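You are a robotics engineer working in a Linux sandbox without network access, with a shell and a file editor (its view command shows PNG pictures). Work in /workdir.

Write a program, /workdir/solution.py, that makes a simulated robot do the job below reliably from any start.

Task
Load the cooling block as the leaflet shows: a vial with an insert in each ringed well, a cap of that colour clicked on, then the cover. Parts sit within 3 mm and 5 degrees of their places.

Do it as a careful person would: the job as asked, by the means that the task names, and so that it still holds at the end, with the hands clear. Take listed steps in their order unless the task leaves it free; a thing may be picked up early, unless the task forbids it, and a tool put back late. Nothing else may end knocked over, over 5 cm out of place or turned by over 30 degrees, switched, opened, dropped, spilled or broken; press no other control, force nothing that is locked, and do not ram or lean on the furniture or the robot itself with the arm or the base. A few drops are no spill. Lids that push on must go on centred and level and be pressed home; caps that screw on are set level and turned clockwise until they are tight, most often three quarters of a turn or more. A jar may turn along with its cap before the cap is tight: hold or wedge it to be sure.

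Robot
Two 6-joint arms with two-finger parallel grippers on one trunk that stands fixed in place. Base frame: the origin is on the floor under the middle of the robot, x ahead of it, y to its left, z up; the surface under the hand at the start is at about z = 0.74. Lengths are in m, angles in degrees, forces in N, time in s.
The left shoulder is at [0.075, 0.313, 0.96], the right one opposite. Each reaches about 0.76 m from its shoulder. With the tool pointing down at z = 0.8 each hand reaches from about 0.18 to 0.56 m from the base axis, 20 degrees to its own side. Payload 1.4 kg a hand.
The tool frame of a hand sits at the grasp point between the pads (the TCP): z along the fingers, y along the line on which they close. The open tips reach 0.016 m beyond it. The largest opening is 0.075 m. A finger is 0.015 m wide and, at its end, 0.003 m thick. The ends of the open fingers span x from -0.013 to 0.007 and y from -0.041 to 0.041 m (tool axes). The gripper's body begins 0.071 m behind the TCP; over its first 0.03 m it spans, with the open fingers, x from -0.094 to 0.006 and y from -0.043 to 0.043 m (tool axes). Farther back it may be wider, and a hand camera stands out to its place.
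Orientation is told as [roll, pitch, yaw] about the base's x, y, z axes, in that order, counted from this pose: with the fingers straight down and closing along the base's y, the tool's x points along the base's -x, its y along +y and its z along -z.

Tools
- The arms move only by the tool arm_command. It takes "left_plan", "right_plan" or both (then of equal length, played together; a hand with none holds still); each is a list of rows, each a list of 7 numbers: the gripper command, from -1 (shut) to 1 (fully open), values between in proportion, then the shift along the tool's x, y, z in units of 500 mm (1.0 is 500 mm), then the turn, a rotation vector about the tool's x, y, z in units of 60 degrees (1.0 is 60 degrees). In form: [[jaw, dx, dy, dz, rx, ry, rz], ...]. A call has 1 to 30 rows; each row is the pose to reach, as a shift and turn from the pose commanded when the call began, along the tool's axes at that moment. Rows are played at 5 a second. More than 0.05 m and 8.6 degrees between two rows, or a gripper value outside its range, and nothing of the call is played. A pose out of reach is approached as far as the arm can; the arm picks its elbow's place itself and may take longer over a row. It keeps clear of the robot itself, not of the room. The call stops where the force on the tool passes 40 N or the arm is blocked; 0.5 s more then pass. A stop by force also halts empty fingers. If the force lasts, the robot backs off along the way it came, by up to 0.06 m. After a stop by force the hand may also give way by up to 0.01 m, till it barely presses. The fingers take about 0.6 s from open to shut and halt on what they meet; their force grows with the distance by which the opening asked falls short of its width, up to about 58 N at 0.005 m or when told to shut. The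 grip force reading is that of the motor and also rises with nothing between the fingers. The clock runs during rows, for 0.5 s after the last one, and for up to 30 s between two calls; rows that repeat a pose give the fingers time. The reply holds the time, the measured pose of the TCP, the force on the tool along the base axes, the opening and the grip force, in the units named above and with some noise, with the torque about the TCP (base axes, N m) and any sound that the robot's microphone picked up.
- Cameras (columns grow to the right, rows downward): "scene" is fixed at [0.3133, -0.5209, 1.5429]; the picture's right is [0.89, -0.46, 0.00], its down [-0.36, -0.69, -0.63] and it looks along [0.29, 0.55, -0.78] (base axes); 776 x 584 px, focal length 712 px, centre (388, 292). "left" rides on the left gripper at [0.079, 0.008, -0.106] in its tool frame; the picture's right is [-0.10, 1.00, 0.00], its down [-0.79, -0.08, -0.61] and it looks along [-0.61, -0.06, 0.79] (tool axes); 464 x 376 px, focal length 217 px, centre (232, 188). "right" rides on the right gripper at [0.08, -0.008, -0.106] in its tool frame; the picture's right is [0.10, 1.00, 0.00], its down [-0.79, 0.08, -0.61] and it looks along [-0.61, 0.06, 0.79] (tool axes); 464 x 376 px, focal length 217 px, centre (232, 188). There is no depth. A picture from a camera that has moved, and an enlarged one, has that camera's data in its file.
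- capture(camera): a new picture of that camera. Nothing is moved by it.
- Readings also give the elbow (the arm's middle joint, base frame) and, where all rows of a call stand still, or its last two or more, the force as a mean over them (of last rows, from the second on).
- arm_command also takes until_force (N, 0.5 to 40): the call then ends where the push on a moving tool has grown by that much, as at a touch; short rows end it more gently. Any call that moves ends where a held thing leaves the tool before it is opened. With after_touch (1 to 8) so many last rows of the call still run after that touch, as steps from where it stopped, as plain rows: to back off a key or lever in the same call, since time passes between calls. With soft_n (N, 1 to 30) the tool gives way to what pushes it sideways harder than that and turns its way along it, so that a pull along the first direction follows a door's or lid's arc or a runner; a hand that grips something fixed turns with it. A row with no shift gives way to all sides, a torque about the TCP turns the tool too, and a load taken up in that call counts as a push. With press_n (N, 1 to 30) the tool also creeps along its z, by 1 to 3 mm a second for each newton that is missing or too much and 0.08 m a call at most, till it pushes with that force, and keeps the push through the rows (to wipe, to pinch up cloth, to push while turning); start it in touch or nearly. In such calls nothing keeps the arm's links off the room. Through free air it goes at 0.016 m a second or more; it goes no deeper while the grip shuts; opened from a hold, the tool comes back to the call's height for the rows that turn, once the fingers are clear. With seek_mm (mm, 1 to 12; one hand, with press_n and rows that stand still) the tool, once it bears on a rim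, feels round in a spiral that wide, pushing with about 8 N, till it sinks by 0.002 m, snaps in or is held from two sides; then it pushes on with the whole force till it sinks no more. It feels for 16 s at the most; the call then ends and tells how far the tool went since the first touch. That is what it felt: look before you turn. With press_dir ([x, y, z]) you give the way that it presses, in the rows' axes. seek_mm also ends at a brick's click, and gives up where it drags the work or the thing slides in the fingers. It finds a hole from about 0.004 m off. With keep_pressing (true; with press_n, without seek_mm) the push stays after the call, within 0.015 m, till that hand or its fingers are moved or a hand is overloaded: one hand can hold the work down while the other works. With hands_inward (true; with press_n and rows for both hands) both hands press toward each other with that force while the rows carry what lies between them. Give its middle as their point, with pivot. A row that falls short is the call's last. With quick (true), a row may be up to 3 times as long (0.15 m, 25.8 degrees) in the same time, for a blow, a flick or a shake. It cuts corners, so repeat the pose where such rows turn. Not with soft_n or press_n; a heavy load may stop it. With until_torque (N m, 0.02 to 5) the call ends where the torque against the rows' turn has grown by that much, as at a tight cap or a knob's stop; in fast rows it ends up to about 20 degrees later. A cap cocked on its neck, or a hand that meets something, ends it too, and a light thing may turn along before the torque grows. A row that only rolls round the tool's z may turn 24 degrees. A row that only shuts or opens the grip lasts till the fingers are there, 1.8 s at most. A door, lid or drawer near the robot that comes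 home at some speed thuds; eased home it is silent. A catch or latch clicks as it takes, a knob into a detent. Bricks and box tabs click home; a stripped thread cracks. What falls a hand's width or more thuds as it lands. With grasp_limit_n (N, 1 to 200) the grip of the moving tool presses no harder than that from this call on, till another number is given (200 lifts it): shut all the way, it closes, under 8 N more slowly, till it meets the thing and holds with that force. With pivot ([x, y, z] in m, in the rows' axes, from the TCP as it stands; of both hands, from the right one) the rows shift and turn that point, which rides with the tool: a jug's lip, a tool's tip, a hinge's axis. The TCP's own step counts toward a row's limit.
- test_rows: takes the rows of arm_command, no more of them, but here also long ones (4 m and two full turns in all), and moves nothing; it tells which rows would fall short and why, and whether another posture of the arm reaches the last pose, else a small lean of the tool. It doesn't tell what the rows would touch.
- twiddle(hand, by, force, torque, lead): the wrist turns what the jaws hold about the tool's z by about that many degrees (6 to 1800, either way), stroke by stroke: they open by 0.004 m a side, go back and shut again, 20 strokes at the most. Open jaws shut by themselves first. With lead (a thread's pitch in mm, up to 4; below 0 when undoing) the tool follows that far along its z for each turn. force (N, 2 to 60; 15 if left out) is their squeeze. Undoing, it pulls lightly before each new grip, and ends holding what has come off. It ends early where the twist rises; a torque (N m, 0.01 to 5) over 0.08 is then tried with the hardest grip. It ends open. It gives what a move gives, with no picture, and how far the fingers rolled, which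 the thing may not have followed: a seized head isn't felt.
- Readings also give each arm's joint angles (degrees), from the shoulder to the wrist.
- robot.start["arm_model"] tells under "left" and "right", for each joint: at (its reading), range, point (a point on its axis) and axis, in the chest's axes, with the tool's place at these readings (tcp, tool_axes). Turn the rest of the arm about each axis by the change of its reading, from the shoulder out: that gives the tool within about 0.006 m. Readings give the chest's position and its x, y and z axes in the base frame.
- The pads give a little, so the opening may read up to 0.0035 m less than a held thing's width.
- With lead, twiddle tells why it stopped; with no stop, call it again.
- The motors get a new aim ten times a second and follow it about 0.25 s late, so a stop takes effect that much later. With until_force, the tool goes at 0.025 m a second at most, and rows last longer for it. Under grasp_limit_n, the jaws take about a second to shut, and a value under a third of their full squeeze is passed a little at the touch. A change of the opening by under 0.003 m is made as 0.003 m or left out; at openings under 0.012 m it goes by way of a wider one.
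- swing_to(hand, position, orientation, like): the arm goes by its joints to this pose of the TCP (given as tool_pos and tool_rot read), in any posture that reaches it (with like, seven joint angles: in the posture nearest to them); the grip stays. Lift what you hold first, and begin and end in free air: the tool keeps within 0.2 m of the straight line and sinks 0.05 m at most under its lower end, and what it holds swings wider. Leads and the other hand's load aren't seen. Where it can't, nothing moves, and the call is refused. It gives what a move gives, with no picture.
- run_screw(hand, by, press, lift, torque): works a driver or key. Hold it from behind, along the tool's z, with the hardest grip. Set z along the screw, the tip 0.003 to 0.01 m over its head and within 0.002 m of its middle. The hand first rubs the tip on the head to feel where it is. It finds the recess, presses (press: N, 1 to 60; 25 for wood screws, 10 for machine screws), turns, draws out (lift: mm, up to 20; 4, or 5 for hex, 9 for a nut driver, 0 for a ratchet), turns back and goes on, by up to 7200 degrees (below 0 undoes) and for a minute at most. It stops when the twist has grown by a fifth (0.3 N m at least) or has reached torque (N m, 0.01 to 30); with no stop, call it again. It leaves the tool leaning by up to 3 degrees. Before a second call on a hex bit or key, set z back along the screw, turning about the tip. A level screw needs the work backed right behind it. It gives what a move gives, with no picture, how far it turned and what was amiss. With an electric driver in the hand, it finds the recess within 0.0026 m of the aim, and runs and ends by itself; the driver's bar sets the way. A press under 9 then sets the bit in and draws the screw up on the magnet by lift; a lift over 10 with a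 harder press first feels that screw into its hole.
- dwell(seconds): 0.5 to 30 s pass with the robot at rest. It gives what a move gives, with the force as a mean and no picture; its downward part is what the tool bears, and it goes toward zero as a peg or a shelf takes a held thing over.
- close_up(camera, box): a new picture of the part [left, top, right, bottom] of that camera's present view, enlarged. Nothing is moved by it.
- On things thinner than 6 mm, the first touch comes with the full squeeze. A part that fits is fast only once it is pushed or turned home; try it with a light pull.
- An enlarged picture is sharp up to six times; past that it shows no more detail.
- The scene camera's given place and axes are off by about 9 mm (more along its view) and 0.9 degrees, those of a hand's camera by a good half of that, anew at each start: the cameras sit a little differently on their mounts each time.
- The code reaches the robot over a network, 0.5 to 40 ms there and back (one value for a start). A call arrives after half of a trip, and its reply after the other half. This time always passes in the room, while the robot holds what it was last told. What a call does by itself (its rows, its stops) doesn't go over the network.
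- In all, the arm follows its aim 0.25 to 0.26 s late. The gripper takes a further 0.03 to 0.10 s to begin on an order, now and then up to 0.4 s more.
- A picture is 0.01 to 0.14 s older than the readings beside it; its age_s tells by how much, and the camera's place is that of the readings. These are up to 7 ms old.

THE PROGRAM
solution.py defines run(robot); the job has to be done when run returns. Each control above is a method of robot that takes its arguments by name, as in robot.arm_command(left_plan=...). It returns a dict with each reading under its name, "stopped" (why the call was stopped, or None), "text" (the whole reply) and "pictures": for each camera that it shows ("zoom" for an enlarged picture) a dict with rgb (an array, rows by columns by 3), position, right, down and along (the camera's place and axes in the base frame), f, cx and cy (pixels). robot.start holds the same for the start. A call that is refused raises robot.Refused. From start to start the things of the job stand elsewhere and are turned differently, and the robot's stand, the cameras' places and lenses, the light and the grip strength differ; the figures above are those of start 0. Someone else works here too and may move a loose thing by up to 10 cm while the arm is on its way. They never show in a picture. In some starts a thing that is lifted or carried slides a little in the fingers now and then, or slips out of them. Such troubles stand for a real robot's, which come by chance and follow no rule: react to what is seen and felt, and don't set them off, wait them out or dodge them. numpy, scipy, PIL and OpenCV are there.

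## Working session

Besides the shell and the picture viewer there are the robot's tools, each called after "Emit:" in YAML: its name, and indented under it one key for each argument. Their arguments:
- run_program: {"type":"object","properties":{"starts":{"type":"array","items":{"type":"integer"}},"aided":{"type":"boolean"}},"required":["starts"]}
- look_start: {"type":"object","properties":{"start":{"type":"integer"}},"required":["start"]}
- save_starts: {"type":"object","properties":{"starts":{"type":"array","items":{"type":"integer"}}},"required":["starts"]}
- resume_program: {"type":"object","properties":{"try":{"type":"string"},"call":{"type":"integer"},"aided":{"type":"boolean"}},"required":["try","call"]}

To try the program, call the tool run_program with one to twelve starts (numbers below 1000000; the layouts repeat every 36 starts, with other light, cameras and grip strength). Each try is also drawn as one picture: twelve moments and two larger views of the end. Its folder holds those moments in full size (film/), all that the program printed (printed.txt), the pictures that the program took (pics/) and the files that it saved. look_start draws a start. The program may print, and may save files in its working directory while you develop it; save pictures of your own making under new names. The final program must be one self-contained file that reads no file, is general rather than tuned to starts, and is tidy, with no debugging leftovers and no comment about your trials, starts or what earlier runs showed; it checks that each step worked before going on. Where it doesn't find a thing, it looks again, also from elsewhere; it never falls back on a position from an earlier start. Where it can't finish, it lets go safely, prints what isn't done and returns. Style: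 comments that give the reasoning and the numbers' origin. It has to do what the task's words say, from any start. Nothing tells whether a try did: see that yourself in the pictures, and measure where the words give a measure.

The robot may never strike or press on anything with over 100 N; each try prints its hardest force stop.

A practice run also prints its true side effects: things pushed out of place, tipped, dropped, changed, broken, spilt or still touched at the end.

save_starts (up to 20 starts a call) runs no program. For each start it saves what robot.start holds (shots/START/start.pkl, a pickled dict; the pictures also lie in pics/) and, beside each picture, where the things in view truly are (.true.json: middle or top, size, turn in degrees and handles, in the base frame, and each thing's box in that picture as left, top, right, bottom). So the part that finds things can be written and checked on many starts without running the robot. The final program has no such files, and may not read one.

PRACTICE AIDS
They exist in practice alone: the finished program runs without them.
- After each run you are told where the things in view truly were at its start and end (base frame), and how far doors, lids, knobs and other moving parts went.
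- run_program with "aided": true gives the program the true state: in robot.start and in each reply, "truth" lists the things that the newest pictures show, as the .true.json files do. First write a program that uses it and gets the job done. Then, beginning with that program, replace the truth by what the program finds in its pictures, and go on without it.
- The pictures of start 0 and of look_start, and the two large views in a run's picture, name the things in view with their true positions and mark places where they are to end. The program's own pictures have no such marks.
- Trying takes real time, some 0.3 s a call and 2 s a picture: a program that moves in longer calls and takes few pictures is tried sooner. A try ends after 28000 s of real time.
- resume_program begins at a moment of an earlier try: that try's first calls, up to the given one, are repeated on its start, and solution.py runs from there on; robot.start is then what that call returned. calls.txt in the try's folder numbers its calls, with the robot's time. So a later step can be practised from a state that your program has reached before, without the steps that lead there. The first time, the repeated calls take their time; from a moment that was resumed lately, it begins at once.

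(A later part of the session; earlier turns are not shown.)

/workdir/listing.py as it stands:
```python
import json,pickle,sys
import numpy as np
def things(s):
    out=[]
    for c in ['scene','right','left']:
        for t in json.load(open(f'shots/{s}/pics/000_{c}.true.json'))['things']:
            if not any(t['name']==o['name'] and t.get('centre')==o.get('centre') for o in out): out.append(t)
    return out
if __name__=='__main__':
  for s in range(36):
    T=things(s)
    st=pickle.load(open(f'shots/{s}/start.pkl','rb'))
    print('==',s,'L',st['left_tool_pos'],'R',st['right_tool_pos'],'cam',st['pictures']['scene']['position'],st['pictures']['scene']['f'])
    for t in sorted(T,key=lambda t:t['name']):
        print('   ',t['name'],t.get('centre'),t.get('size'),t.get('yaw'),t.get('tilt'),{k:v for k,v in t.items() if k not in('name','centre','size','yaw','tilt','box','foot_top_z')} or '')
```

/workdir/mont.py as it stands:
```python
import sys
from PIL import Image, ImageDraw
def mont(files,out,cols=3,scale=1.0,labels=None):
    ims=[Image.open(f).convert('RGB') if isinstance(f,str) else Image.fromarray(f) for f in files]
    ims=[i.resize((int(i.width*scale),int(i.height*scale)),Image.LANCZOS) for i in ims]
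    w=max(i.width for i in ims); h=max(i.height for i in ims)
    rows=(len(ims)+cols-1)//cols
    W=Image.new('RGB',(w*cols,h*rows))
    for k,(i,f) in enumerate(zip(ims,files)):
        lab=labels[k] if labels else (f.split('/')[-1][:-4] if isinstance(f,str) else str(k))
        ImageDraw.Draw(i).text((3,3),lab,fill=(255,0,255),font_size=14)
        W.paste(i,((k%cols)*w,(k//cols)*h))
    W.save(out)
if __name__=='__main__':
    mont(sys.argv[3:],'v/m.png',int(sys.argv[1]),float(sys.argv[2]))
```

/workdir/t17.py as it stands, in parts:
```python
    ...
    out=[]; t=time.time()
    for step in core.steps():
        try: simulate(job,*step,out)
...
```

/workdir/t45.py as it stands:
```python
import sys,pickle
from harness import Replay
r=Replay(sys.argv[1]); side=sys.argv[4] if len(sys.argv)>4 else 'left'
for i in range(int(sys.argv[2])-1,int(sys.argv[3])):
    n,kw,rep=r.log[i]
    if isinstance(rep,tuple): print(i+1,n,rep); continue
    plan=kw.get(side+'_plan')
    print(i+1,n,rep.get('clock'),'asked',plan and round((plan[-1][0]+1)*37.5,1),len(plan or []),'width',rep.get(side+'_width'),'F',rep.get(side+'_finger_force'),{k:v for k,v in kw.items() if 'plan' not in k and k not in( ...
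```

```bash
cd /workdir && sed -i 's/core.steps()/steps()/' t17.py && timeout 550 python t17.py 2>&1 | tail -12 | cut -c1-200
```

```text
22 6 via:sw0,l28,g19.7>5,28,b63 via:sw0,l28,g18.1>5,28,b66 via:sw0,l28,g16.4>5,28,b83 ins:sw0,l28,g29.2>5,28,b59 ins:sw0,l28,g27.3>5,28,b62 ins:sw0,l28,g26.0>5,28,b80 yel:sw0,l24,g4.3>5,24,b54 gre:sw0
23 5 via:sw0,l28,g16.9>5,28,b62 via:sw0,l28,g16.3>5,28,b66 via:sw0,l28,g14.2>5,28,b83 ins:sw0,l28,g28.2>5,28,b59 ins:sw0,l28,g26.3>5,28,b62 ins:sw0,l28,g22.2>5,28,b80 yel:sw0,l24,g4.3>5,24,b54 gre:sw0
24 5 via:sw0,l28,g19.5>5,28,b55 via:sw0,l28,g8.9>5,28,b61 via:sw0,l28,g16.3>5,28,b76 ins:sw0,l28,g28.3>5,28,b51 ins:sw0,l28,g27.4>5,28,b58 ins:sw0,l28,g26.6>5,28,b73 yel:sw0,l24,g4.3>5,24,b45 gre:sw0,
25 5 via:sw0,l28,g17.4>5,28,b62 via:sw0,l28,g16.3>5,28,b66 via:sw0,l28,g16.3>5,28,b83 ins:sw0,l28,g27.6>5,28,b59 ins:sw0,l28,g26.7>5,28,b62 ins:sw0,l28,g25.6>5,28,b80 yel:sw0,l24,g4.3>5,24,b54 gre:sw0
27 5 via:sw0,l28,g16.9>5,28,b63 via:sw0,l28,g11.0>5,28,b66 via:sw0,l28,g16.3>5,28,b83 ins:sw0,l28,g28.3>5,28,b59 ins:sw0,l28,g26.3>5,28,b62 ins:sw0,l28,g25.2>5,28,b80 yel:sw0,l24,g4.3>5,24,b54 gre:sw0
29 5 via:sw0,l28,g18.6>5,28,b64 via:sw0,l28,g19.2>5,28,b71 via:sw0,l28,g17.3>5,28,b83 ins:sw0,l28,g28.0>5,28,b61 ins:sw0,l28,g28.6>5,28,b68 ins:sw0,l28,g27.3>5,28,b80 yel:sw0,l24,g4.3>5,24,b56 gre:sw0
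30 5 via:sw0,l28,g17.4>5,28,b64 via:sw0,l28,g16.7>5,28,b71 via:sw0,l28,g16.3>5,28,b83 ins:sw0,l28,g28.2>5,28,b61 ins:sw0,l28,g26.3>5,28,b68 ins:sw0,l28,g25.5>5,28,b80 yel:sw0,l24,g4.3>5,24,b56 gre:sw0
31 5 via:sw0,l28,g18.7>5,28,b63 via:sw0,l28,g16.4>5,28,b66 via:sw0,l28,g16.3>5,28,b83 ins:sw0,l28,g28.0>5,28,b59 ins:sw0,l28,g27.0>5,28,b62 ins:sw0,l28,g26.4>5,28,b80 yel:sw0,l24,g4.3>5,24,b54 gre:sw0
32 13 via:sw0,l28,g17.4>5,28,b63 via:sw0,l28,g16.3>5,28,b66 via:sw-57,l28,g6.8 ->down(sw-87,l28,az0.00) via:sw95,l-35,g3.2>5,55,b116 ins:sw0,l28,g27.5>5,28,b59 ins:sw0,l28,g26.6>5,28,b62 ins:sw0,l28,g
33 6 via:sw0,l28,g16.3>5,28,b42 via:sw0,l28,g16.3>5,28,b48 via:sw0,l28,g16.2>5,28,b68 ins:sw0,l28,g28.0>5,28,b37 ins:sw0,l28,g26.1>5,28,b44 ins:sw0,l28,g25.3>5,28,b65 yel:sw0,l28,g3.7>5,28,b41 gre:sw0
34 6 via:sw0,l28,g16.3>5,28,b49 via:sw0,l28,g15.3>5,28,b51 via:sw0,l28,g14.3>5,28,b73 ins:sw0,l28,g25.3>5,28,b45 ins:sw0,l28,g23.1>5,28,b47 ins:sw0,l28,g27.1>5,28,b70 yel:sw0,l24,g4.3>5,24,b37 gre:sw0
35 6 via:sw0,l28,g15.8>5,28,b62 via:sw0,l28,g16.3>5,28,b66 via:sw0,l28,g15.2>5,28,b83 ins:sw0,l28,g26.9>5,28,b59 ins:sw0,l28,g25.3>5,28,b62 ins:sw0,l28,g25.2>5,28,b80 yel:sw100,l28,g3.9 ->down(sw83,l-
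```

Emit:
run_program:
  starts: [278,279,280,283,285,286,253,256,262,271,284,287]

```text
start 278: the program ran to its end; ended at 500 s after 380 calls; force stops 0; side effects: none; picture: runs/034_start278/film.png
truly, at the start (base frame, m): amber vial middle [0.578, 0.233, 0.77], turned -91.0 degrees; vial insert middle [0.534, 0.234, 0.768], turned -91.0 degrees; amber vial middle [0.577, 0.188, 0.77], turned -91.0 degrees; vial insert middle [0.533, 0.189, 0.768], turned -91.0 degrees; amber vial middle [0.577, 0.143, 0.77], turned -91.0 degrees; vial insert middle [0.533, 0.144, 0.768], turned -91.0 degrees; clear block cover middle [0.527, -0.247, 0.783], turned 50.0 degrees; red snap cap middle [0.493, 0.144, 0.752], turned -91.0 degrees; yellow snap cap middle [0.494, 0.234, 0.752], turned -91.0 degrees; green snap cap middle [0.493, 0.189, 0.752], turned -91.0 degrees; vial cooling block middle [0.54, -0.01, 0.753], turned -90.0 degrees; cover board middle [0.539, -0.224, 0.744], turned -96.0 degrees; vial board middle [0.541, 0.189, 0.752], turned -91.0 degrees
truly, at the end (base frame, m): amber vial middle [0.51, 0.04, 0.77], turned -108.0 degrees; amber vial middle [0.51, -0.04, 0.77], turned -112.0 degrees; vial insert middle [0.511, 0.04, 0.771], turned -103.0 degrees; amber vial middle [0.55, 0.0, 0.77], turned -107.0 degrees; vial insert middle [0.55, 0.0, 0.771], turned -96.0 degrees; clear block cover middle [0.54, -0.011, 0.783], turned 90.0 degrees; red snap cap middle [0.51, 0.04, 0.79], turned -98.0 degrees; yellow snap cap middle [0.55, 0.0, 0.79], turned -105.0 degrees; green snap cap middle [0.51, -0.04, 0.79], turned -107.0 degrees; cover board middle [0.539, -0.224, 0.744], turned -96.0 degrees; vial board middle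 [0.542, 0.19, 0.752], turned -91.0 degrees; yellow duster middle [0.658, 0.396, 0.757], its own corners [[0.551, 0.466, 0.741], [0.555, 0.363, 0.741], [0.747, 0.387, 0.741], [0.698, 0.505, 0.741]], 33% lying open; vial cooling block middle [0.54, -0.01, 0.753], turned -90.0 degrees
done 376 367

start 279: the program ran to its end; ended at 518 s after 394 calls; force stops 0; side effects: none; picture: runs/034_start279/film.png
truly, at the start (base frame, m): amber vial middle [0.526, 0.235, 0.77], turned -90.0 degrees; vial insert middle [0.482, 0.235, 0.768], turned -90.0 degrees; amber vial middle [0.55, 0.179, 0.77], turned 156.0 degrees; vial insert middle [0.482, 0.19, 0.768], turned -90.0 degrees; amber vial middle [0.526, 0.145, 0.77], turned -90.0 degrees; vial insert middle [0.482, 0.145, 0.768], turned -90.0 degrees; clear block cover middle [0.499, -0.259, 0.781], turned -18.0 degrees; red snap cap middle [0.442, 0.145, 0.752], turned -90.0 degrees; yellow snap cap middle [0.437, 0.244, 0.752], turned -33.0 degrees; green snap cap middle [0.442, 0.19, 0.752], turned -90.0 degrees; vial cooling block middle [0.49, -0.01, 0.753], turned -90.0 degrees; cover board middle [0.504, -0.19, 0.744], turned -86.0 degrees; vial board middle [0.49, 0.19, 0.752], turned -90.0 degrees; vial set leaflet middle [0.736, -0.029, 0.873], turned -87.0 degrees; yellow duster middle [0.608, 0.396, 0.757], its own corners [[0.501, 0.466, 0.741], [0.504, 0.364, 0.741], [0.697, 0.387, 0.741], [0.648, 0.505, 0.741]], 33% lying open
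truly, at the end (base frame, m): amber vial middle [0.46, -0.04, 0.77], turned -119.0 degrees; amber vial middle [0.46, 0.04, 0.77], turned 142.0 degrees; vial insert middle [0.46, -0.04, 0.771], turned -110.0 degrees; amber vial middle [0.5, -0.001, 0.77], turned -102.0 degrees; vial insert middle [0.5, -0.001, 0.771], turned -100.0 degrees; clear block cover middle [0.489, -0.011, 0.783], turned 90.0 degrees; red snap cap middle [0.46, 0.04, 0.79], turned -97.0 degrees; yellow snap cap middle [0.5, -0.001, 0.79], turned -51.0 degrees; green snap cap middle [0.46, -0.04, 0.79], turned -110.0 degrees; vial board middle [0.49, 0.191, 0.752], turned -90.0 degrees; cover board middle [0.504, -0.19, 0.744], turned -86.0 degrees; yellow duster middle [0.608, 0.396, 0.757], its own corners [[0.501, 0.466, 0.741], [0.504, 0.364, 0.741], [0.697, 0.387, 0.741], [0.648, 0.505, 0.741]], 33% lying open; vial cooling block middle [0.49, -0.01, 0.753], turned -90.0 degrees
done 390 375

start 280: the program ran to its end; ended at 527 s after 397 calls; force stops 0; side effects: none; picture: runs/034_start280/film.png
truly, at the start (base frame, m): amber vial middle [0.58, 0.279, 0.77], turned -92.0 degrees; vial insert middle [0.536, 0.281, 0.768], turned -92.0 degrees; amber vial middle [0.578, 0.234, 0.77], turned -92.0 degrees; vial insert middle [0.534, 0.236, 0.768], turned -92.0 degrees; amber vial middle [0.576, 0.189, 0.77], turned -92.0 degrees; vial insert middle [0.532, 0.191, 0.768], turned -92.0 degrees; clear block cover middle [0.565, -0.213, 0.783], turned -48.0 degrees; red snap cap middle [0.503, 0.195, 0.752], turned 69.0 degrees; yellow snap cap middle [0.496, 0.283, 0.752], turned -92.0 degrees; green snap cap middle [0.494, 0.238, 0.752], turned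 -92.0 degrees; vial board middle [0.542, 0.236, 0.752], turned -92.0 degrees; vial cooling block middle [0.54, 0.04, 0.753], turned -90.0 degrees; cover board middle [0.543, -0.16, 0.744], turned -98.0 degrees
truly, at the end (base frame, m): amber vial middle [0.51, 0.089, 0.77], turned -110.0 degrees; vial insert middle [0.51, 0.089, 0.771], turned -110.0 degrees; amber vial middle [0.51, 0.01, 0.77], turned -117.0 degrees; vial insert middle [0.51, 0.01, 0.771], turned -127.0 degrees; amber vial middle [0.55, 0.05, 0.77], turned -104.0 degrees; vial insert middle [0.55, 0.05, 0.771], turned -99.0 degrees; clear block cover middle [0.539, 0.04, 0.783], turned 90.0 degrees; red snap cap middle [0.51, 0.089, 0.79], turned 38.0 degrees; yellow snap cap middle [0.55, 0.05, 0.79], turned -113.0 degrees; green snap cap middle [0.51, 0.01, 0.79], turned -109.0 degrees; vial board middle [0.542, 0.236, 0.752], turned -92.0 degrees; cover board middle [0.543, -0.16, 0.744], turned -98.0 degrees; yellow duster middle [0.658, 0.446, 0.757], its own corners [[0.551, 0.516, 0.741], [0.555, 0.413, 0.741], [0.747, 0.437, 0.741], [0.698, 0.555, 0.741]], 33% lying open; vial cooling block middle [0.54, 0.04, 0.753], turned -90.0 degrees
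done 393 369

start 283: the program ran to its end; ended at 486 s after 362 calls; force stops 0; side effects: none; picture: runs/034_start283/film.png
truly, at the start (base frame, m): amber vial middle [0.534, 0.24, 0.77], turned -93.0 degrees; vial insert middle [0.49, 0.243, 0.768], turned -93.0 degrees; amber vial middle [0.531, 0.196, 0.77], turned -93.0 degrees; vial insert middle [0.487, 0.198, 0.768], turned -93.0 degrees; amber vial middle [0.529, 0.151, 0.77], turned -93.0 degrees; vial insert middle [0.485, 0.153, 0.768], turned -93.0 degrees; clear block cover middle [0.472, -0.271, 0.782], turned 5.0 degrees; red snap cap middle [0.445, 0.156, 0.752], turned -93.0 degrees; yellow snap cap middle [0.45, 0.245, 0.752], turned -93.0 degrees; green snap cap middle [0.447, 0.2, 0.752], turned -93.0 degrees; vial cooling block middle [0.49, -0.01, 0.753], turned -90.0 degrees; cover board middle [0.497, -0.204, 0.744], turned -97.0 degrees; vial board middle [0.495, 0.198, 0.752], turned -93.0 degrees
truly, at the end (base frame, m): amber vial middle [0.46, 0.04, 0.77], turned -114.0 degrees; vial insert middle [0.46, 0.04, 0.771], turned -108.0 degrees; amber vial middle [0.46, -0.041, 0.77], turned -116.0 degrees; vial insert middle [0.46, -0.041, 0.771], turned -113.0 degrees; amber vial middle [0.5, 0.0, 0.77], turned -105.0 degrees; vial insert middle [0.5, 0.0, 0.771], turned -104.0 degrees; clear block cover middle [0.491, -0.011, 0.783], turned 90.0 degrees; red snap cap middle [0.46, 0.04, 0.79], turned -102.0 degrees; yellow snap cap middle [0.5, 0.0, 0.79], turned -113.0 degrees; green snap cap middle [0.46, -0.041, 0.79], turned -112.0 degrees; cover board middle [0.497, -0.204, 0.744], turned -97.0 degrees; vial board middle [0.496, 0.198,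 0.752], turned -93.0 degrees; yellow duster middle [0.608, 0.396, 0.757], its own corners [[0.501, 0.466, 0.741], [0.505, 0.363, 0.741], [0.697, 0.387, 0.741], [0.648, 0.505, 0.741]], 33% lying open; vial cooling block middle [0.49, -0.01, 0.753], turned -90.0 degrees
done 357 345

start 285: the program ran to its end; ended at 532 s after 395 calls; force stops 0; side effects: none; picture: runs/034_start285/film.png
truly, at the start (base frame, m): amber vial middle [0.585, 0.231, 0.77], turned -88.0 degrees; vial insert middle [0.541, 0.229, 0.768], turned -88.0 degrees; amber vial middle [0.586, 0.186, 0.77], turned -88.0 degrees; vial insert middle [0.542, 0.184, 0.768], turned -88.0 degrees; amber vial middle [0.588, 0.141, 0.77], turned -88.0 degrees; vial insert middle [0.544, 0.139, 0.768], turned -88.0 degrees; clear block cover middle [0.504, -0.281, 0.781], turned -98.0 degrees; red snap cap middle [0.504, 0.138, 0.752], turned -88.0 degrees; yellow snap cap middle [0.495, 0.239, 0.752], turned 83.0 degrees; green snap cap middle [0.492, 0.18, 0.752], turned 175.0 degrees; vial cooling block middle [0.54, -0.01, 0.753], turned -90.0 degrees; cover board middle [0.55, -0.217, 0.744], turned -90.0 degrees; vial board middle [0.55, 0.184, 0.752], turned -88.0 degrees
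truly, at the end (base frame, m): amber vial middle [0.55, 0.0, 0.77], turned -107.0 degrees; amber vial middle [0.51, 0.04, 0.77], turned -102.0 degrees; amber vial middle [0.51, -0.04, 0.77], turned -106.0 degrees; vial insert middle [0.511, -0.04, 0.771], turned -104.0 degrees; clear block cover middle [0.541, -0.011, 0.783], turned -90.0 degrees; red snap cap middle [0.51, 0.04, 0.79], turned -96.0 degrees; yellow snap cap middle [0.55, 0.0, 0.79], turned 74.0 degrees; green snap cap middle [0.51, -0.04, 0.79], turned 139.0 degrees; cover board middle [0.55, -0.217, 0.744], turned -90.0 degrees; vial board middle [0.551, 0.185, 0.752], turned -87.0 degrees; yellow duster middle [0.658, 0.396, 0.757], its own corners [[0.551, 0.466, 0.741], [0.555, 0.363, 0.741], [0.747, 0.387, 0.741], [0.698, 0.505, 0.741]], 33% lying open; vial cooling block middle [0.54, -0.01, 0.753], turned -90.0 degrees
the green cap: it isn't where it was
done 390 387

start 286: the program ran to its end; ended at 517 s after 398 calls; force stops 0; side effects: none; picture: runs/034_start286/film.png
truly, at the start (base frame, m): amber vial middle [0.532, 0.196, 0.77], turned -85.0 degrees; vial insert middle [0.488, 0.192, 0.768], turned -85.0 degrees; amber vial middle [0.536, 0.151, 0.77], turned -85.0 degrees; vial insert middle [0.492, 0.147, 0.768], turned -85.0 degrees; amber vial middle [0.54, 0.106, 0.77], turned -85.0 degrees; vial insert middle [0.496, 0.103, 0.768], turned -85.0 degrees; clear block cover middle [0.503, -0.251, 0.783], turned 104.0 degrees; red snap cap middle [0.455, 0.079, 0.752], turned 150.0 degrees; yellow snap cap middle [0.448, 0.189, 0.752], turned -85.0 degrees; green snap cap middle [0.452, 0.144, 0.752], turned -85.0 degrees; vial board middle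 [0.5, 0.148, 0.752], turned -85.0 degrees; vial cooling block middle [0.49, -0.06, 0.753], turned -90.0 degrees; cover board middle [0.474, -0.277, 0.744], turned -103.0 degrees; yellow duster middle [0.608, 0.346, 0.757], its own corners [[0.501, 0.416, 0.741], [0.505, 0.313, 0.741], [0.697, 0.337, 0.741], [0.648, 0.455, 0.741]], 33% lying open; vial set leaflet middle [0.725, -0.151, 0.873], turned -89.0 degrees
truly, at the end (base frame, m): amber vial middle [0.5, -0.05, 0.77], turned -109.0 degrees; vial insert middle [0.46, -0.09, 0.771], turned -103.0 degrees; amber vial middle [0.46, -0.09, 0.77], turned -107.0 degrees; vial insert middle [0.46, -0.01, 0.771], turned -105.0 degrees; amber vial middle [0.46, -0.01, 0.77], turned -105.0 degrees; clear block cover middle [0.491, -0.06, 0.783], turned 90.0 degrees; red snap cap middle [0.46, -0.01, 0.79], turned 147.0 degrees; yellow snap cap middle [0.5, -0.05, 0.79], turned -104.0 degrees; green snap cap middle [0.46, -0.09, 0.79], turned -97.0 degrees; cover board middle [0.474, -0.277, 0.744], turned -103.0 degrees; vial board middle [0.499, 0.148, 0.752], turned -85.0 degrees; yellow duster middle [0.608, 0.346, 0.757], its own corners [[0.501, 0.416, 0.741], [0.505, 0.313, 0.741], [0.697, 0.337, 0.741], [0.648, 0.455, 0.741]], 33% lying open; vial cooling block middle [0.49, -0.06, 0.753], turned -90.0 degrees; vial set leaflet middle [0.725, -0.151, 0.873], turned -89.0 degrees
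done 393 364

start 253: the program ran to its end; ended at 659 s after 477 calls; force stops 0; side effects: none; picture: runs/034_start253/film.png
truly, at the start (base frame, m): amber vial middle [0.535, 0.239, 0.77], turned -91.0 degrees; vial insert middle [0.491, 0.24, 0.768], turned -91.0 degrees; amber vial middle [0.534, 0.194, 0.77], turned -91.0 degrees; vial insert middle [0.49, 0.195, 0.768], turned -91.0 degrees; amber vial middle [0.523, 0.103, 0.747], turned -10.0 degrees; vial insert middle [0.49, 0.15, 0.768], turned -91.0 degrees; clear block cover middle [0.496, -0.23, 0.783], turned -166.0 degrees; red snap cap middle [0.45, 0.151, 0.752], turned -91.0 degrees; yellow snap cap middle [0.451, 0.241, 0.752], turned -91.0 degrees; green snap cap middle [0.45, 0.196, 0.752], turned -91.0 degrees; vial board middle [0.498, 0.195, 0.752], turned -91.0 degrees; yellow duster middle [0.608, 0.396, 0.757], its own corners [[0.501, 0.466, 0.741], [0.505, 0.363, 0.741], [0.697, 0.387, 0.741], [0.648, 0.505, 0.741]], 33% lying open; vial cooling block middle [0.49, -0.01, 0.753], turned -90.0 degrees; cover board middle [0.498, -0.191, 0.744], turned -84.0 degrees; vial set leaflet middle [0.706, -0.003, 0.873], turned -85.0 degrees
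truly, at the end (base frame, m): amber vial middle [0.5, 0.0, 0.77], turned -113.0 degrees; vial insert middle [0.46, 0.039, 0.771], turned -118.0 degrees; amber vial middle [0.46, -0.04, 0.77], turned -112.0 degrees; vial insert middle [0.46, -0.04, 0.771], turned -118.0 degrees; amber vial middle [0.46, 0.039, 0.77], turned 17.0 degrees; clear block cover middle [0.49, -0.011, 0.783], turned -90.0 degrees; red snap cap middle [0.46, 0.039, 0.79], turned -97.0 degrees; yellow snap cap middle [0.5, 0.0, 0.79], turned -109.0 degrees; green snap cap middle [0.46, -0.04, 0.79], turned -111.0 degrees; vial board middle [0.499, 0.195, 0.752], turned -91.0 degrees; cover board middle [0.498, -0.191, 0.744], turned -84.0 degrees; yellow duster middle [0.608, 0.396, 0.757], its own corners [[0.501, 0.466, 0.741], [0.505, 0.363, 0.741], [0.697, 0.387, 0.741], [0.648, 0.505, 0.741]], 33% lying open; vial cooling block middle [0.49, -0.01, 0.753], turned -90.0 degrees
the vial in the red well: it doesn't show in the hand as it should
the vial in the red well: as it is held it can't be put in
done 473 457

start 256: the program ran to its end; ended at 586 s after 422 calls; force stops 0; side effects: none; picture: runs/034_start256/film.png
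truly, at the start (base frame, m): amber vial middle [0.526, 0.185, 0.77], turned -90.0 degrees; vial insert middle [0.482, 0.185, 0.768], turned -90.0 degrees; amber vial middle [0.526, 0.14, 0.77], turned -90.0 degrees; vial insert middle [0.482, 0.14, 0.768], turned -90.0 degrees; amber vial middle [0.535, 0.049, 0.747], turned 171.0 degrees; vial insert middle [0.482, 0.095, 0.768], turned -90.0 degrees; clear block cover middle [0.543, -0.281, 0.783], turned 160.0 degrees; red snap cap middle [0.442, 0.095, 0.752], turned -90.0 degrees; yellow snap cap middle [0.442, 0.185, 0.752], turned -90.0 degrees; green snap cap middle [0.433, 0.126, 0.752], turned -70.0 degrees; vial cooling block middle [0.49, -0.06, 0.753], turned -90.0 degrees; cover board middle [0.506, -0.244, 0.744], turned -92.0 degrees; vial board middle [0.49, 0.14, 0.752], turned -90.0 degrees; vial set leaflet middle [0.756, -0.106, 0.873], turned -94.0 degrees
truly, at the end (base frame, m): amber vial middle [0.46, -0.09, 0.77], turned -115.0 degrees; vial insert middle [0.46, -0.011, 0.771], turned -97.0 degrees; amber vial middle [0.5, -0.05, 0.77], turned -105.0 degrees; vial insert middle [0.46, -0.09, 0.771], turned -110.0 degrees; amber vial middle [0.46, -0.011, 0.77], turned -126.0 degrees; vial insert middle [0.5, -0.05, 0.771], turned -99.0 degrees; clear block cover middle [0.491, -0.06, 0.783], turned -90.0 degrees; red snap cap middle [0.46, -0.011, 0.79], turned -96.0 degrees; yellow snap cap middle [0.5, -0.05, 0.79], turned -109.0 degrees; green snap cap middle [0.46, -0.09, 0.79], turned -85.0 degrees; cover board middle [0.506, -0.244, 0.744], turned -92.0 degrees; vial board middle [0.49, 0.14, 0.752], turned -90.0 degrees; yellow duster middle [0.608, 0.346, 0.757], its own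 corners [[0.501, 0.416, 0.741], [0.505, 0.313, 0.741], [0.697, 0.337, 0.741], [0.648, 0.455, 0.741]], 33% lying open; vial cooling block middle [0.49, -0.06, 0.753], turned -90.0 degrees
done 418 430

start 262: the program ran to its end; ended at 641 s after 463 calls; force stops 0; side effects: none; picture: runs/034_start262/film.png
truly, at the start (base frame, m): amber vial middle [0.567, 0.191, 0.77], turned -93.0 degrees; vial insert middle [0.523, 0.194, 0.768], turned -93.0 degrees; amber vial middle [0.586, 0.121, 0.77], turned 164.0 degrees; vial insert middle [0.52, 0.149, 0.768], turned -93.0 degrees; amber vial middle [0.548, 0.056, 0.747], turned 4.0 degrees; vial insert middle [0.518, 0.104, 0.768], turned -93.0 degrees; clear block cover middle [0.481, -0.244, 0.783], turned -170.0 degrees; red snap cap middle [0.493, 0.12, 0.752], turned 86.0 degrees; yellow snap cap middle [0.483, 0.196, 0.752], turned -93.0 degrees; green snap cap middle [0.48, 0.151, 0.752], turned -93.0 degrees; vial cooling block middle [0.54, -0.06, 0.753], turned -90.0 degrees; cover board middle [0.543, -0.239, 0.744], turned -98.0 degrees; vial board middle [0.528, 0.149, 0.752], turned -93.0 degrees
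truly, at the end (base frame, m): amber vial middle [0.51, -0.091, 0.77], turned -119.0 degrees; vial insert middle [0.51, -0.011, 0.771], turned -107.0 degrees; amber vial middle [0.55, -0.05, 0.77], turned 154.0 degrees; vial insert middle [0.51, -0.09, 0.771], turned -117.0 degrees; amber vial middle [0.51, -0.01, 0.77], turned 99.0 degrees; vial insert middle [0.549, -0.05, 0.771], turned -102.0 degrees; clear block cover middle [0.539, -0.061, 0.783], turned -90.0 degrees; red snap cap middle [0.51, -0.01, 0.79], turned 50.0 degrees; yellow snap cap middle [0.55, -0.05, 0.79], turned -108.0 degrees; green snap cap middle [0.51, -0.091, 0.79], turned -111.0 degrees; cover board middle [0.543, -0.239, 0.744], turned -98.0 degrees; vial board middle [0.528, 0.149, 0.752], turned -93.0 degrees; yellow duster middle [0.658, 0.346, 0.757], its own corners [[0.551, 0.416, 0.741], [0.555, 0.313, 0.741], [0.747, 0.337, 0.741], [0.698, 0.455, 0.741]], 33% lying open; vial cooling block middle [0.54, -0.06, 0.753], turned -90.0 degrees
done 459 476

start 271: the program ran to its end; ended at 689 s after 476 calls; force stops 0; side effects: none; picture: runs/034_start271/film.png
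truly, at the start (base frame, m): amber vial middle [0.576, 0.185, 0.77], turned -90.0 degrees; vial insert middle [0.532, 0.185, 0.768], turned -90.0 degrees; amber vial middle [0.576, 0.14, 0.77], turned -90.0 degrees; vial insert middle [0.532, 0.14, 0.768], turned -90.0 degrees; amber vial middle [0.563, 0.049, 0.747], turned -8.0 degrees; vial insert middle [0.532, 0.095, 0.768], turned -90.0 degrees; clear block cover middle [0.535, -0.324, 0.781], turned -87.0 degrees; red snap cap middle [0.492, 0.095, 0.752], turned -90.0 degrees; yellow snap cap middle [0.502, 0.189, 0.752], turned 127.0 degrees; green snap cap middle [0.502, 0.155, 0.752], turned -173.0 degrees; cover board middle [0.482, -0.28, 0.744], turned -86.0 degrees; vial cooling block middle [0.54, -0.06, 0.753], turned -90.0 degrees
truly, at the end (base frame, m): amber vial middle [0.51, -0.091, 0.77], turned -109.0 degrees; amber vial middle [0.55, -0.05, 0.77], turned -108.0 degrees; vial insert middle [0.51, -0.09, 0.771], turned -101.0 degrees; amber vial middle [0.51, -0.01, 0.77], turned 33.0 degrees; vial insert middle [0.549, -0.05, 0.771], turned -109.0 degrees; clear block cover middle [0.539, -0.061, 0.783], turned -90.0 degrees; red snap cap middle [0.51, -0.01, 0.79], turned -95.0 degrees; yellow snap cap middle [0.55, -0.05, 0.79], turned 107.0 degrees; green snap cap middle [0.51, -0.091, 0.79], turned 164.0 degrees; cover board middle [0.482, -0.28, 0.744], turned -86.0 degrees; vial board middle [0.54, 0.14, 0.752], turned -90.0 degrees; yellow duster middle [0.658, 0.346, 0.757], its own corners [[0.551, 0.416, 0.741], [0.555, 0.313, 0.741], [0.747, 0.337, 0.741], [0.698, 0.455, 0.741]], 33% lying open; vial cooling block middle [0.54, -0.06, 0.753], turned -90.0 degrees
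done 472 533

start 284: the program ran to its end; ended at 562 s after 394 calls; force stops 0; side effects: none; picture: runs/034_start284/film.png
truly, at the start (base frame, m): amber vial middle [0.523, 0.237, 0.77], turned -91.0 degrees; vial insert middle [0.479, 0.237, 0.768], turned -91.0 degrees; amber vial middle [0.522, 0.192, 0.77], turned -91.0 degrees; vial insert middle [0.478, 0.192, 0.768], turned -91.0 degrees; amber vial middle [0.51, 0.101, 0.747], turned 9.0 degrees; vial insert middle [0.477, 0.147, 0.768], turned -91.0 degrees; clear block cover middle [0.502, -0.263, 0.782], turned 73.0 degrees; red snap cap middle [0.437, 0.148, 0.752], turned -91.0 degrees; yellow snap cap middle [0.439, 0.238, 0.752], turned -91.0 degrees; green snap cap middle [0.438, 0.193, 0.752], turned -91.0 degrees; vial cooling block middle [0.49, -0.01, 0.753], turned -90.0 degrees; cover board middle [0.48, -0.228, 0.744], turned -101.0 degrees; vial board middle [0.486, 0.192, 0.752], turned -91.0 degrees; yellow duster middle [0.608, 0.396, 0.757], its own corners [[0.501, 0.466, 0.741], [0.504, 0.364, 0.741], [0.697, 0.387, 0.741], [0.648, 0.505, 0.741]], 33% lying open; vial set leaflet middle [0.732, -0.098, 0.873], turned -103.0 degrees
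truly, at the end (base frame, m): amber vial middle [0.46, -0.04, 0.77], turned -117.0 degrees; vial insert middle [0.461, 0.04, 0.771], turned -108.0 degrees; amber vial middle [0.5, 0.001, 0.77], turned -103.0 degrees; vial insert middle [0.46, -0.04, 0.771], turned -112.0 degrees; amber vial middle [0.46, 0.04, 0.77], turned 60.0 degrees; vial insert middle [0.5, 0.001, 0.771], turned -101.0 degrees; clear block cover middle [0.489, -0.011, 0.783], turned 90.0 degrees; red snap cap middle [0.46, 0.04, 0.79], turned -98.0 degrees; yellow snap cap middle [0.5, 0.001, 0.79], turned -107.0 degrees; green snap cap middle [0.46, -0.04, 0.79], turned -110.0 degrees; cover board middle [0.48, -0.228, 0.744], turned -101.0 degrees; vial board middle [0.486, 0.192, 0.752], turned -91.0 degrees; yellow duster middle [0.608, 0.396, 0.757], its own corners [[0.501, 0.466, 0.741], [0.504, 0.364, 0.741], [0.697, 0.387, 0.741], [0.648, 0.505, 0.741]], 33% lying open; vial cooling block middle [0.49, -0.01, 0.753], turned -90.0 degrees
done 390 409

start 287: the program ran to its end; ended at 578 s after 437 calls; force stops 0; side effects: none; picture: runs/034_start287/film.png
truly, at the start (base frame, m): amber vial middle [0.437, 0.211, 0.77], turned -52.0 degrees; vial insert middle [0.483, 0.226, 0.768], turned -86.0 degrees; amber vial middle [0.53, 0.184, 0.77], turned -86.0 degrees; vial insert middle [0.486, 0.181, 0.768], turned -86.0 degrees; amber vial middle [0.533, 0.139, 0.77], turned -86.0 degrees; vial insert middle [0.489, 0.136, 0.768], turned -86.0 degrees; clear block cover middle [0.482, -0.28, 0.783], turned 82.0 degrees; red snap cap middle [0.449, 0.133, 0.752], turned -86.0 degrees; yellow snap cap middle [0.438, 0.255, 0.748], turned -177.0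 degrees; green snap cap middle [0.446, 0.178, 0.752], turned -86.0 degrees; vial board middle [0.494, 0.181, 0.752], turned -86.0 degrees; vial cooling block middle [0.49, -0.01, 0.753], turned -90.0 degrees; cover board middle [0.481, -0.229, 0.744], turned -120.0 degrees; yellow duster middle [0.608, 0.396, 0.757], its own corners [[0.501, 0.466, 0.741], [0.505, 0.363, 0.741], [0.697, 0.387, 0.741], [0.648, 0.505, 0.741]], 33% lying open
truly, at the end (base frame, m): amber vial middle [0.5, 0.0, 0.77], turned -66.0 degrees; vial insert middle [0.46, -0.04, 0.771], turned -113.0 degrees; amber vial middle [0.46, -0.04, 0.77], turned -102.0 degrees; vial insert middle [0.46, 0.039, 0.771], turned -99.0 degrees; amber vial middle [0.46, 0.039, 0.77], turned -97.0 degrees; vial insert middle [0.5, 0.0, 0.771], turned -99.0 degrees; clear block cover middle [0.489, -0.011, 0.783], turned 90.0 degrees; red snap cap middle [0.46, 0.039, 0.79], turned -96.0 degrees; yellow snap cap middle [0.5, 0.0, 0.79], turned -14.0 degrees; green snap cap middle [0.46, -0.04, 0.79], turned -104.0 degrees; cover board middle [0.481, -0.229, 0.744], turned -120.0 degrees; vial board middle [0.494, 0.181, 0.752], turned -86.0 degrees; yellow duster middle [0.608, 0.396, 0.757], its own corners [[0.501, 0.466, 0.741], [0.505, 0.363, 0.741], [0.697, 0.387, 0.741], [0.648, 0.505, 0.741]], 33% lying open; vial cooling block middle [0.49, -0.01, 0.753], turned -90.0 degrees; vial set leaflet middle [0.739, -0.116, 0.873], turned -78.0 degrees
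done 433 404
```

```bash
cd /workdir && n=$(grep -n TROUBLE runs/034_start285/log.txt | head -1 | cut -d: -f1); sed -n "$((n-6)),$((n+12))p" runs/034_start285/log.txt | sed 's/  */ /g' | cut -c1-230; echo; awk '/#### step 2/{f=1} /#### step 3/{f=0} f' runs/034_start253/log.txt | sed 's/  */ /g' | cut -c1-170
```

```text
[270] == pick green cap az -16.2 lean 24.0 0.0256 [ 1. 0. 13.] gap 4.6 cost 0.343
[274] board 0.791 [253] [ 1.87 -0.23 -1.56 1.58 -5.49 10.22]
[274] look green cap True 0.952 [105] [-0.41 0.41 0.2 2.4 2.77 0. ]
[274] reversed -30
[276] board 0.699 [186] [ 0.02 -1.83 -1.48 1.88 3.38 -0.23]
[276] look green cap True 0 [105] [-0.78 -0.52 -0.05 -0.01 0.01 0. ]
[276] TROUBLE the green cap it isn't where it was
[283] placed [0. 0.] [104 104] [0. 0. 0. 0. 0. 0.]
[292] survey [0.48 0.18 0.74] True [('red cap', 1, [0.497, 0.134, 0.753]), ('green cap', 1, [0.512, 0.176, 0.752])]
[292] == pick green cap az 4.7 lean 32.0 0.0256 [ 1. 0. 13.] gap 2.2 cost 3.0
[295] board 0.724 [297] [-0.17 -0.36 -0.19 4.77 2.61 5.41]
[295] look green cap True 0.895 [105] [ 0.44 -0.01 -0.27 2.53 -0.64 0. ]
[295] reversed -28
[297] board 0.745 [216] [-0.29 0.57 -0.94 2.48 -2.22 3.74]
[297] look green cap True 0.943 [105] [-0.19 0.14 0.12 -0.99 -3.77 0. ]
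[300] at grasp [0.61 1.01 0.47 0.27 3.74 4.94]
[301] grip 14.4
[303] way in: az -33.0 lean 32.2
[307] held [0.69 0.64] [65 25] [ 0.26 0.17 -1.33 10.3 8.42 -6.54]

[115] #### step 2 the vial in the red well 125
[125] survey [0.5 0.19 0.74] True [('vial', -0, [0.528, 0.107, 0.747]), ('insert', 1, [0.497, 0.244, 0.769]), ('insert', 1, [0.495, 0.154, 0.769]), ('insert', 1, [0.496, 
[125] == pick vial az -100.8 lean 28.0 0.0247 [ 1. 0. 13.] gap 6.0 cost 1.3
[128] board 0.8 [55] [ 0.99 -2.39 0.18 -1.21 -0.24 3.57]
[128] look vial True 0.907 [140] [-0.67 -0.5 0.39 -0. -0. 17.33]
[128] reversed -62
[130] board 0.959 [49] [-0.39 0.59 -0.98 -1.11 3.02 1.01]
[130] look vial True 0.919 [99] [ 0.36 -0.67 0.41 -0. 0. -9.55]
[133] at grasp [ 0.49 -0.9 -0.64 0.28 1.44 -3.26]
[134] grip 13.6
[135] set down [340.19 113.12 761.21] az -118.6 lean 28.1 [-0.48 -0.88 -0. ]
[141] down [-0.81 -0.21 0.4 4.15 3.91 -1.51]
[155] survey [0.34 0.11 0.74] False [('vial', -0, [0.341, 0.116, 0.747]), ('insert', 1, [0.497, 0.244, 0.769]), ('insert', 1, [0.495, 0.154, 0.769]), ('insert', 1, [0.496
[155] == pick vial az -119.0 lean -35.0 0.0247 [-4. 0. 14.] gap 10.3 cost 7.7
[158] look vial False 0.982 [168] [-3.81 -3.8 0.56 0. 0. -1.84]
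[158] reversed -124
[160] look vial False 0.976 [168] [ 0.05 0.3 -0.69 0. 0. 2.37]
[164] at grasp [ 1.11 -0.05 -0.01 1.93 1.17 2.88]
[165] grip 14.0
[173] way in: az -27.3 lean 55.0
[177] held [0.97 0.85] [67 81] [-0.27 0.36 -1.6 -4.03 15.31 5.84]
[177] reversed -54
[177] error [-0.13 -0.12 63.02] turn [0.88 0.76 0. ]
[180] held [0.86 0.94] [74 78] [ 0.02 -0.22 -0.15 2.79 -21.99 -4. ]
[180] error [-0.51 -0.89 2.56] turn [-0.81 -0.97 -0. ]
[182] no registration left
[183] held [0.68 0.64] [63 74] [ -4.07 0.13 -2.71 -11.56 -10.55 16.05]
[183] error [-0.2 0.2 -0.84] turn [ 0.61 -1.07 0. ]
[186] no registration left
[187] held [0.58 0.41] [59 93] [-3.88 -0.12 -3.37 5.13 69.12 -7.06]
[187] error [-1.05 0.22 -1.16] turn [1.28 3.95 0. ]
[190] no registration left
[191] held [0.44 0.28] [75 79] [ -5.64 -3.35 -4.18 8.29 -16.36 -12.33]
[191] TROUBLE the vial in the red well it doesn't show in the hand as it should
[193] TROUBLE the vial in the red well as it is held it can't be put in
[194] set down [340.91 124.36 763.24] az -93.7 lean 51.2 [-0.01 -0.12 0.99]
[199] down [ 2.27 -5.5 8.05 -50.56 -0.56 0.89]
[213] survey [0.34 0.11 0.74] False [('vial', 1, [0.343, 0.109, 0.763]), ('insert', 1, [0.497, 0.244, 0.769]), ('insert', 1, [0.495, 0.154, 0.769]), ('insert', 1, [0.496,
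[213] == pick vial az -33.9 lean 28.0 0.0247 [ 1. 0. 13.] gap 72.4 cost 0.0171
[216] look vial False 0.921 [164] [-1. -1.01 -0.95 0.39 3.74 -0. ]
[216] reversed -91
[218] look vial False 0.96 [175] [ 0.21 0.55 -0.52 3.64 8.91 0. ]
[219] at grasp [-0.22 -0.91 0.18 5.41 2.34 -4.63]
[220] grip 14.0
[226] way in: az -27.3 lean 28.7
[230] held [0.83 0.94] [78 89] [ -0.26 -0.03 -0.3 -24.39 -30.52 13.06]
[230] reversed -44
[230] error [-0.39 -1.11 46.28] turn [ 0.69 -2.45 0. ]
[233] held [0.86 0.9 ] [85 86] [ 0.09 0.07 0.35 19.67 6.91 -10.14]
[233] error [-1.74 2.24 1.89] turn [-0.97 1.17 -0. ]
[236] held [0.86 0.86] [84 86] [ 0.04 0.02 -0.18 -0.94 6.07 0.47]
[236] error [ 0.62 -0.15 3.7 ] turn [0.11 0.34 0. ]
[239] held [0.81 0.89] [64 45] [-0.01 -0. 0.38 6.25 -5.68 -3.25]
[239] error [-0.29 -0.04 -6.89] turn [-0.49 -0.01 -0. ]
[239] in
[240] down [ 0.23 -0.06 -18.05]
[244] placed [0.8 0.72] [118 126] [-0.08 0.29 0.06 -3.76 -5.64 0. ]
[244] empty shows 54.5
```

```bash
cd /workdir && cat sf.py | head -12; python sf.py runs/034_start253 180,183,187,191 1 0.72; python t45.py runs/034_start253 177 193 | grep -v close_up
```

```text
import sys,glob
from mont import mont
d=sys.argv[1]; fs=[]
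for n in sys.argv[2].split(','):
    g=sorted(glob.glob(f'{d}/fits/{int(n.split(":")[0]):04d}_*.jpg')); fs+=[g[int(n.split(':')[1])]] if ':' in n else g[:1]
mont(fs,'v/m.png',int(sys.argv[3]) if len(sys.argv)>3 else 1,float(sys.argv[4]) if len(sys.argv)>4 else 1)
178 arm_command 253.7 asked 10.2 15 width 0.0136 F 17.5 {} None None
181 arm_command 256.6 asked 10.2 11 width 0.0136 F 17.1 {} None None
184 arm_command 258.9 asked 10.2 7 width 0.0136 F 17.3 {} None None
185 arm_command 261.8 asked 10.2 12 width 0.0136 F 17.8 {} None None
188 arm_command 264.3 asked 10.2 8 width 0.0136 F 17.5 {} None None
189 arm_command 267.0 asked 10.2 11 width 0.0136 F 17.6 {} None None
192 arm_command 270.7 asked 10.2 14 width 0.0136 F 17.1 {} None None
```

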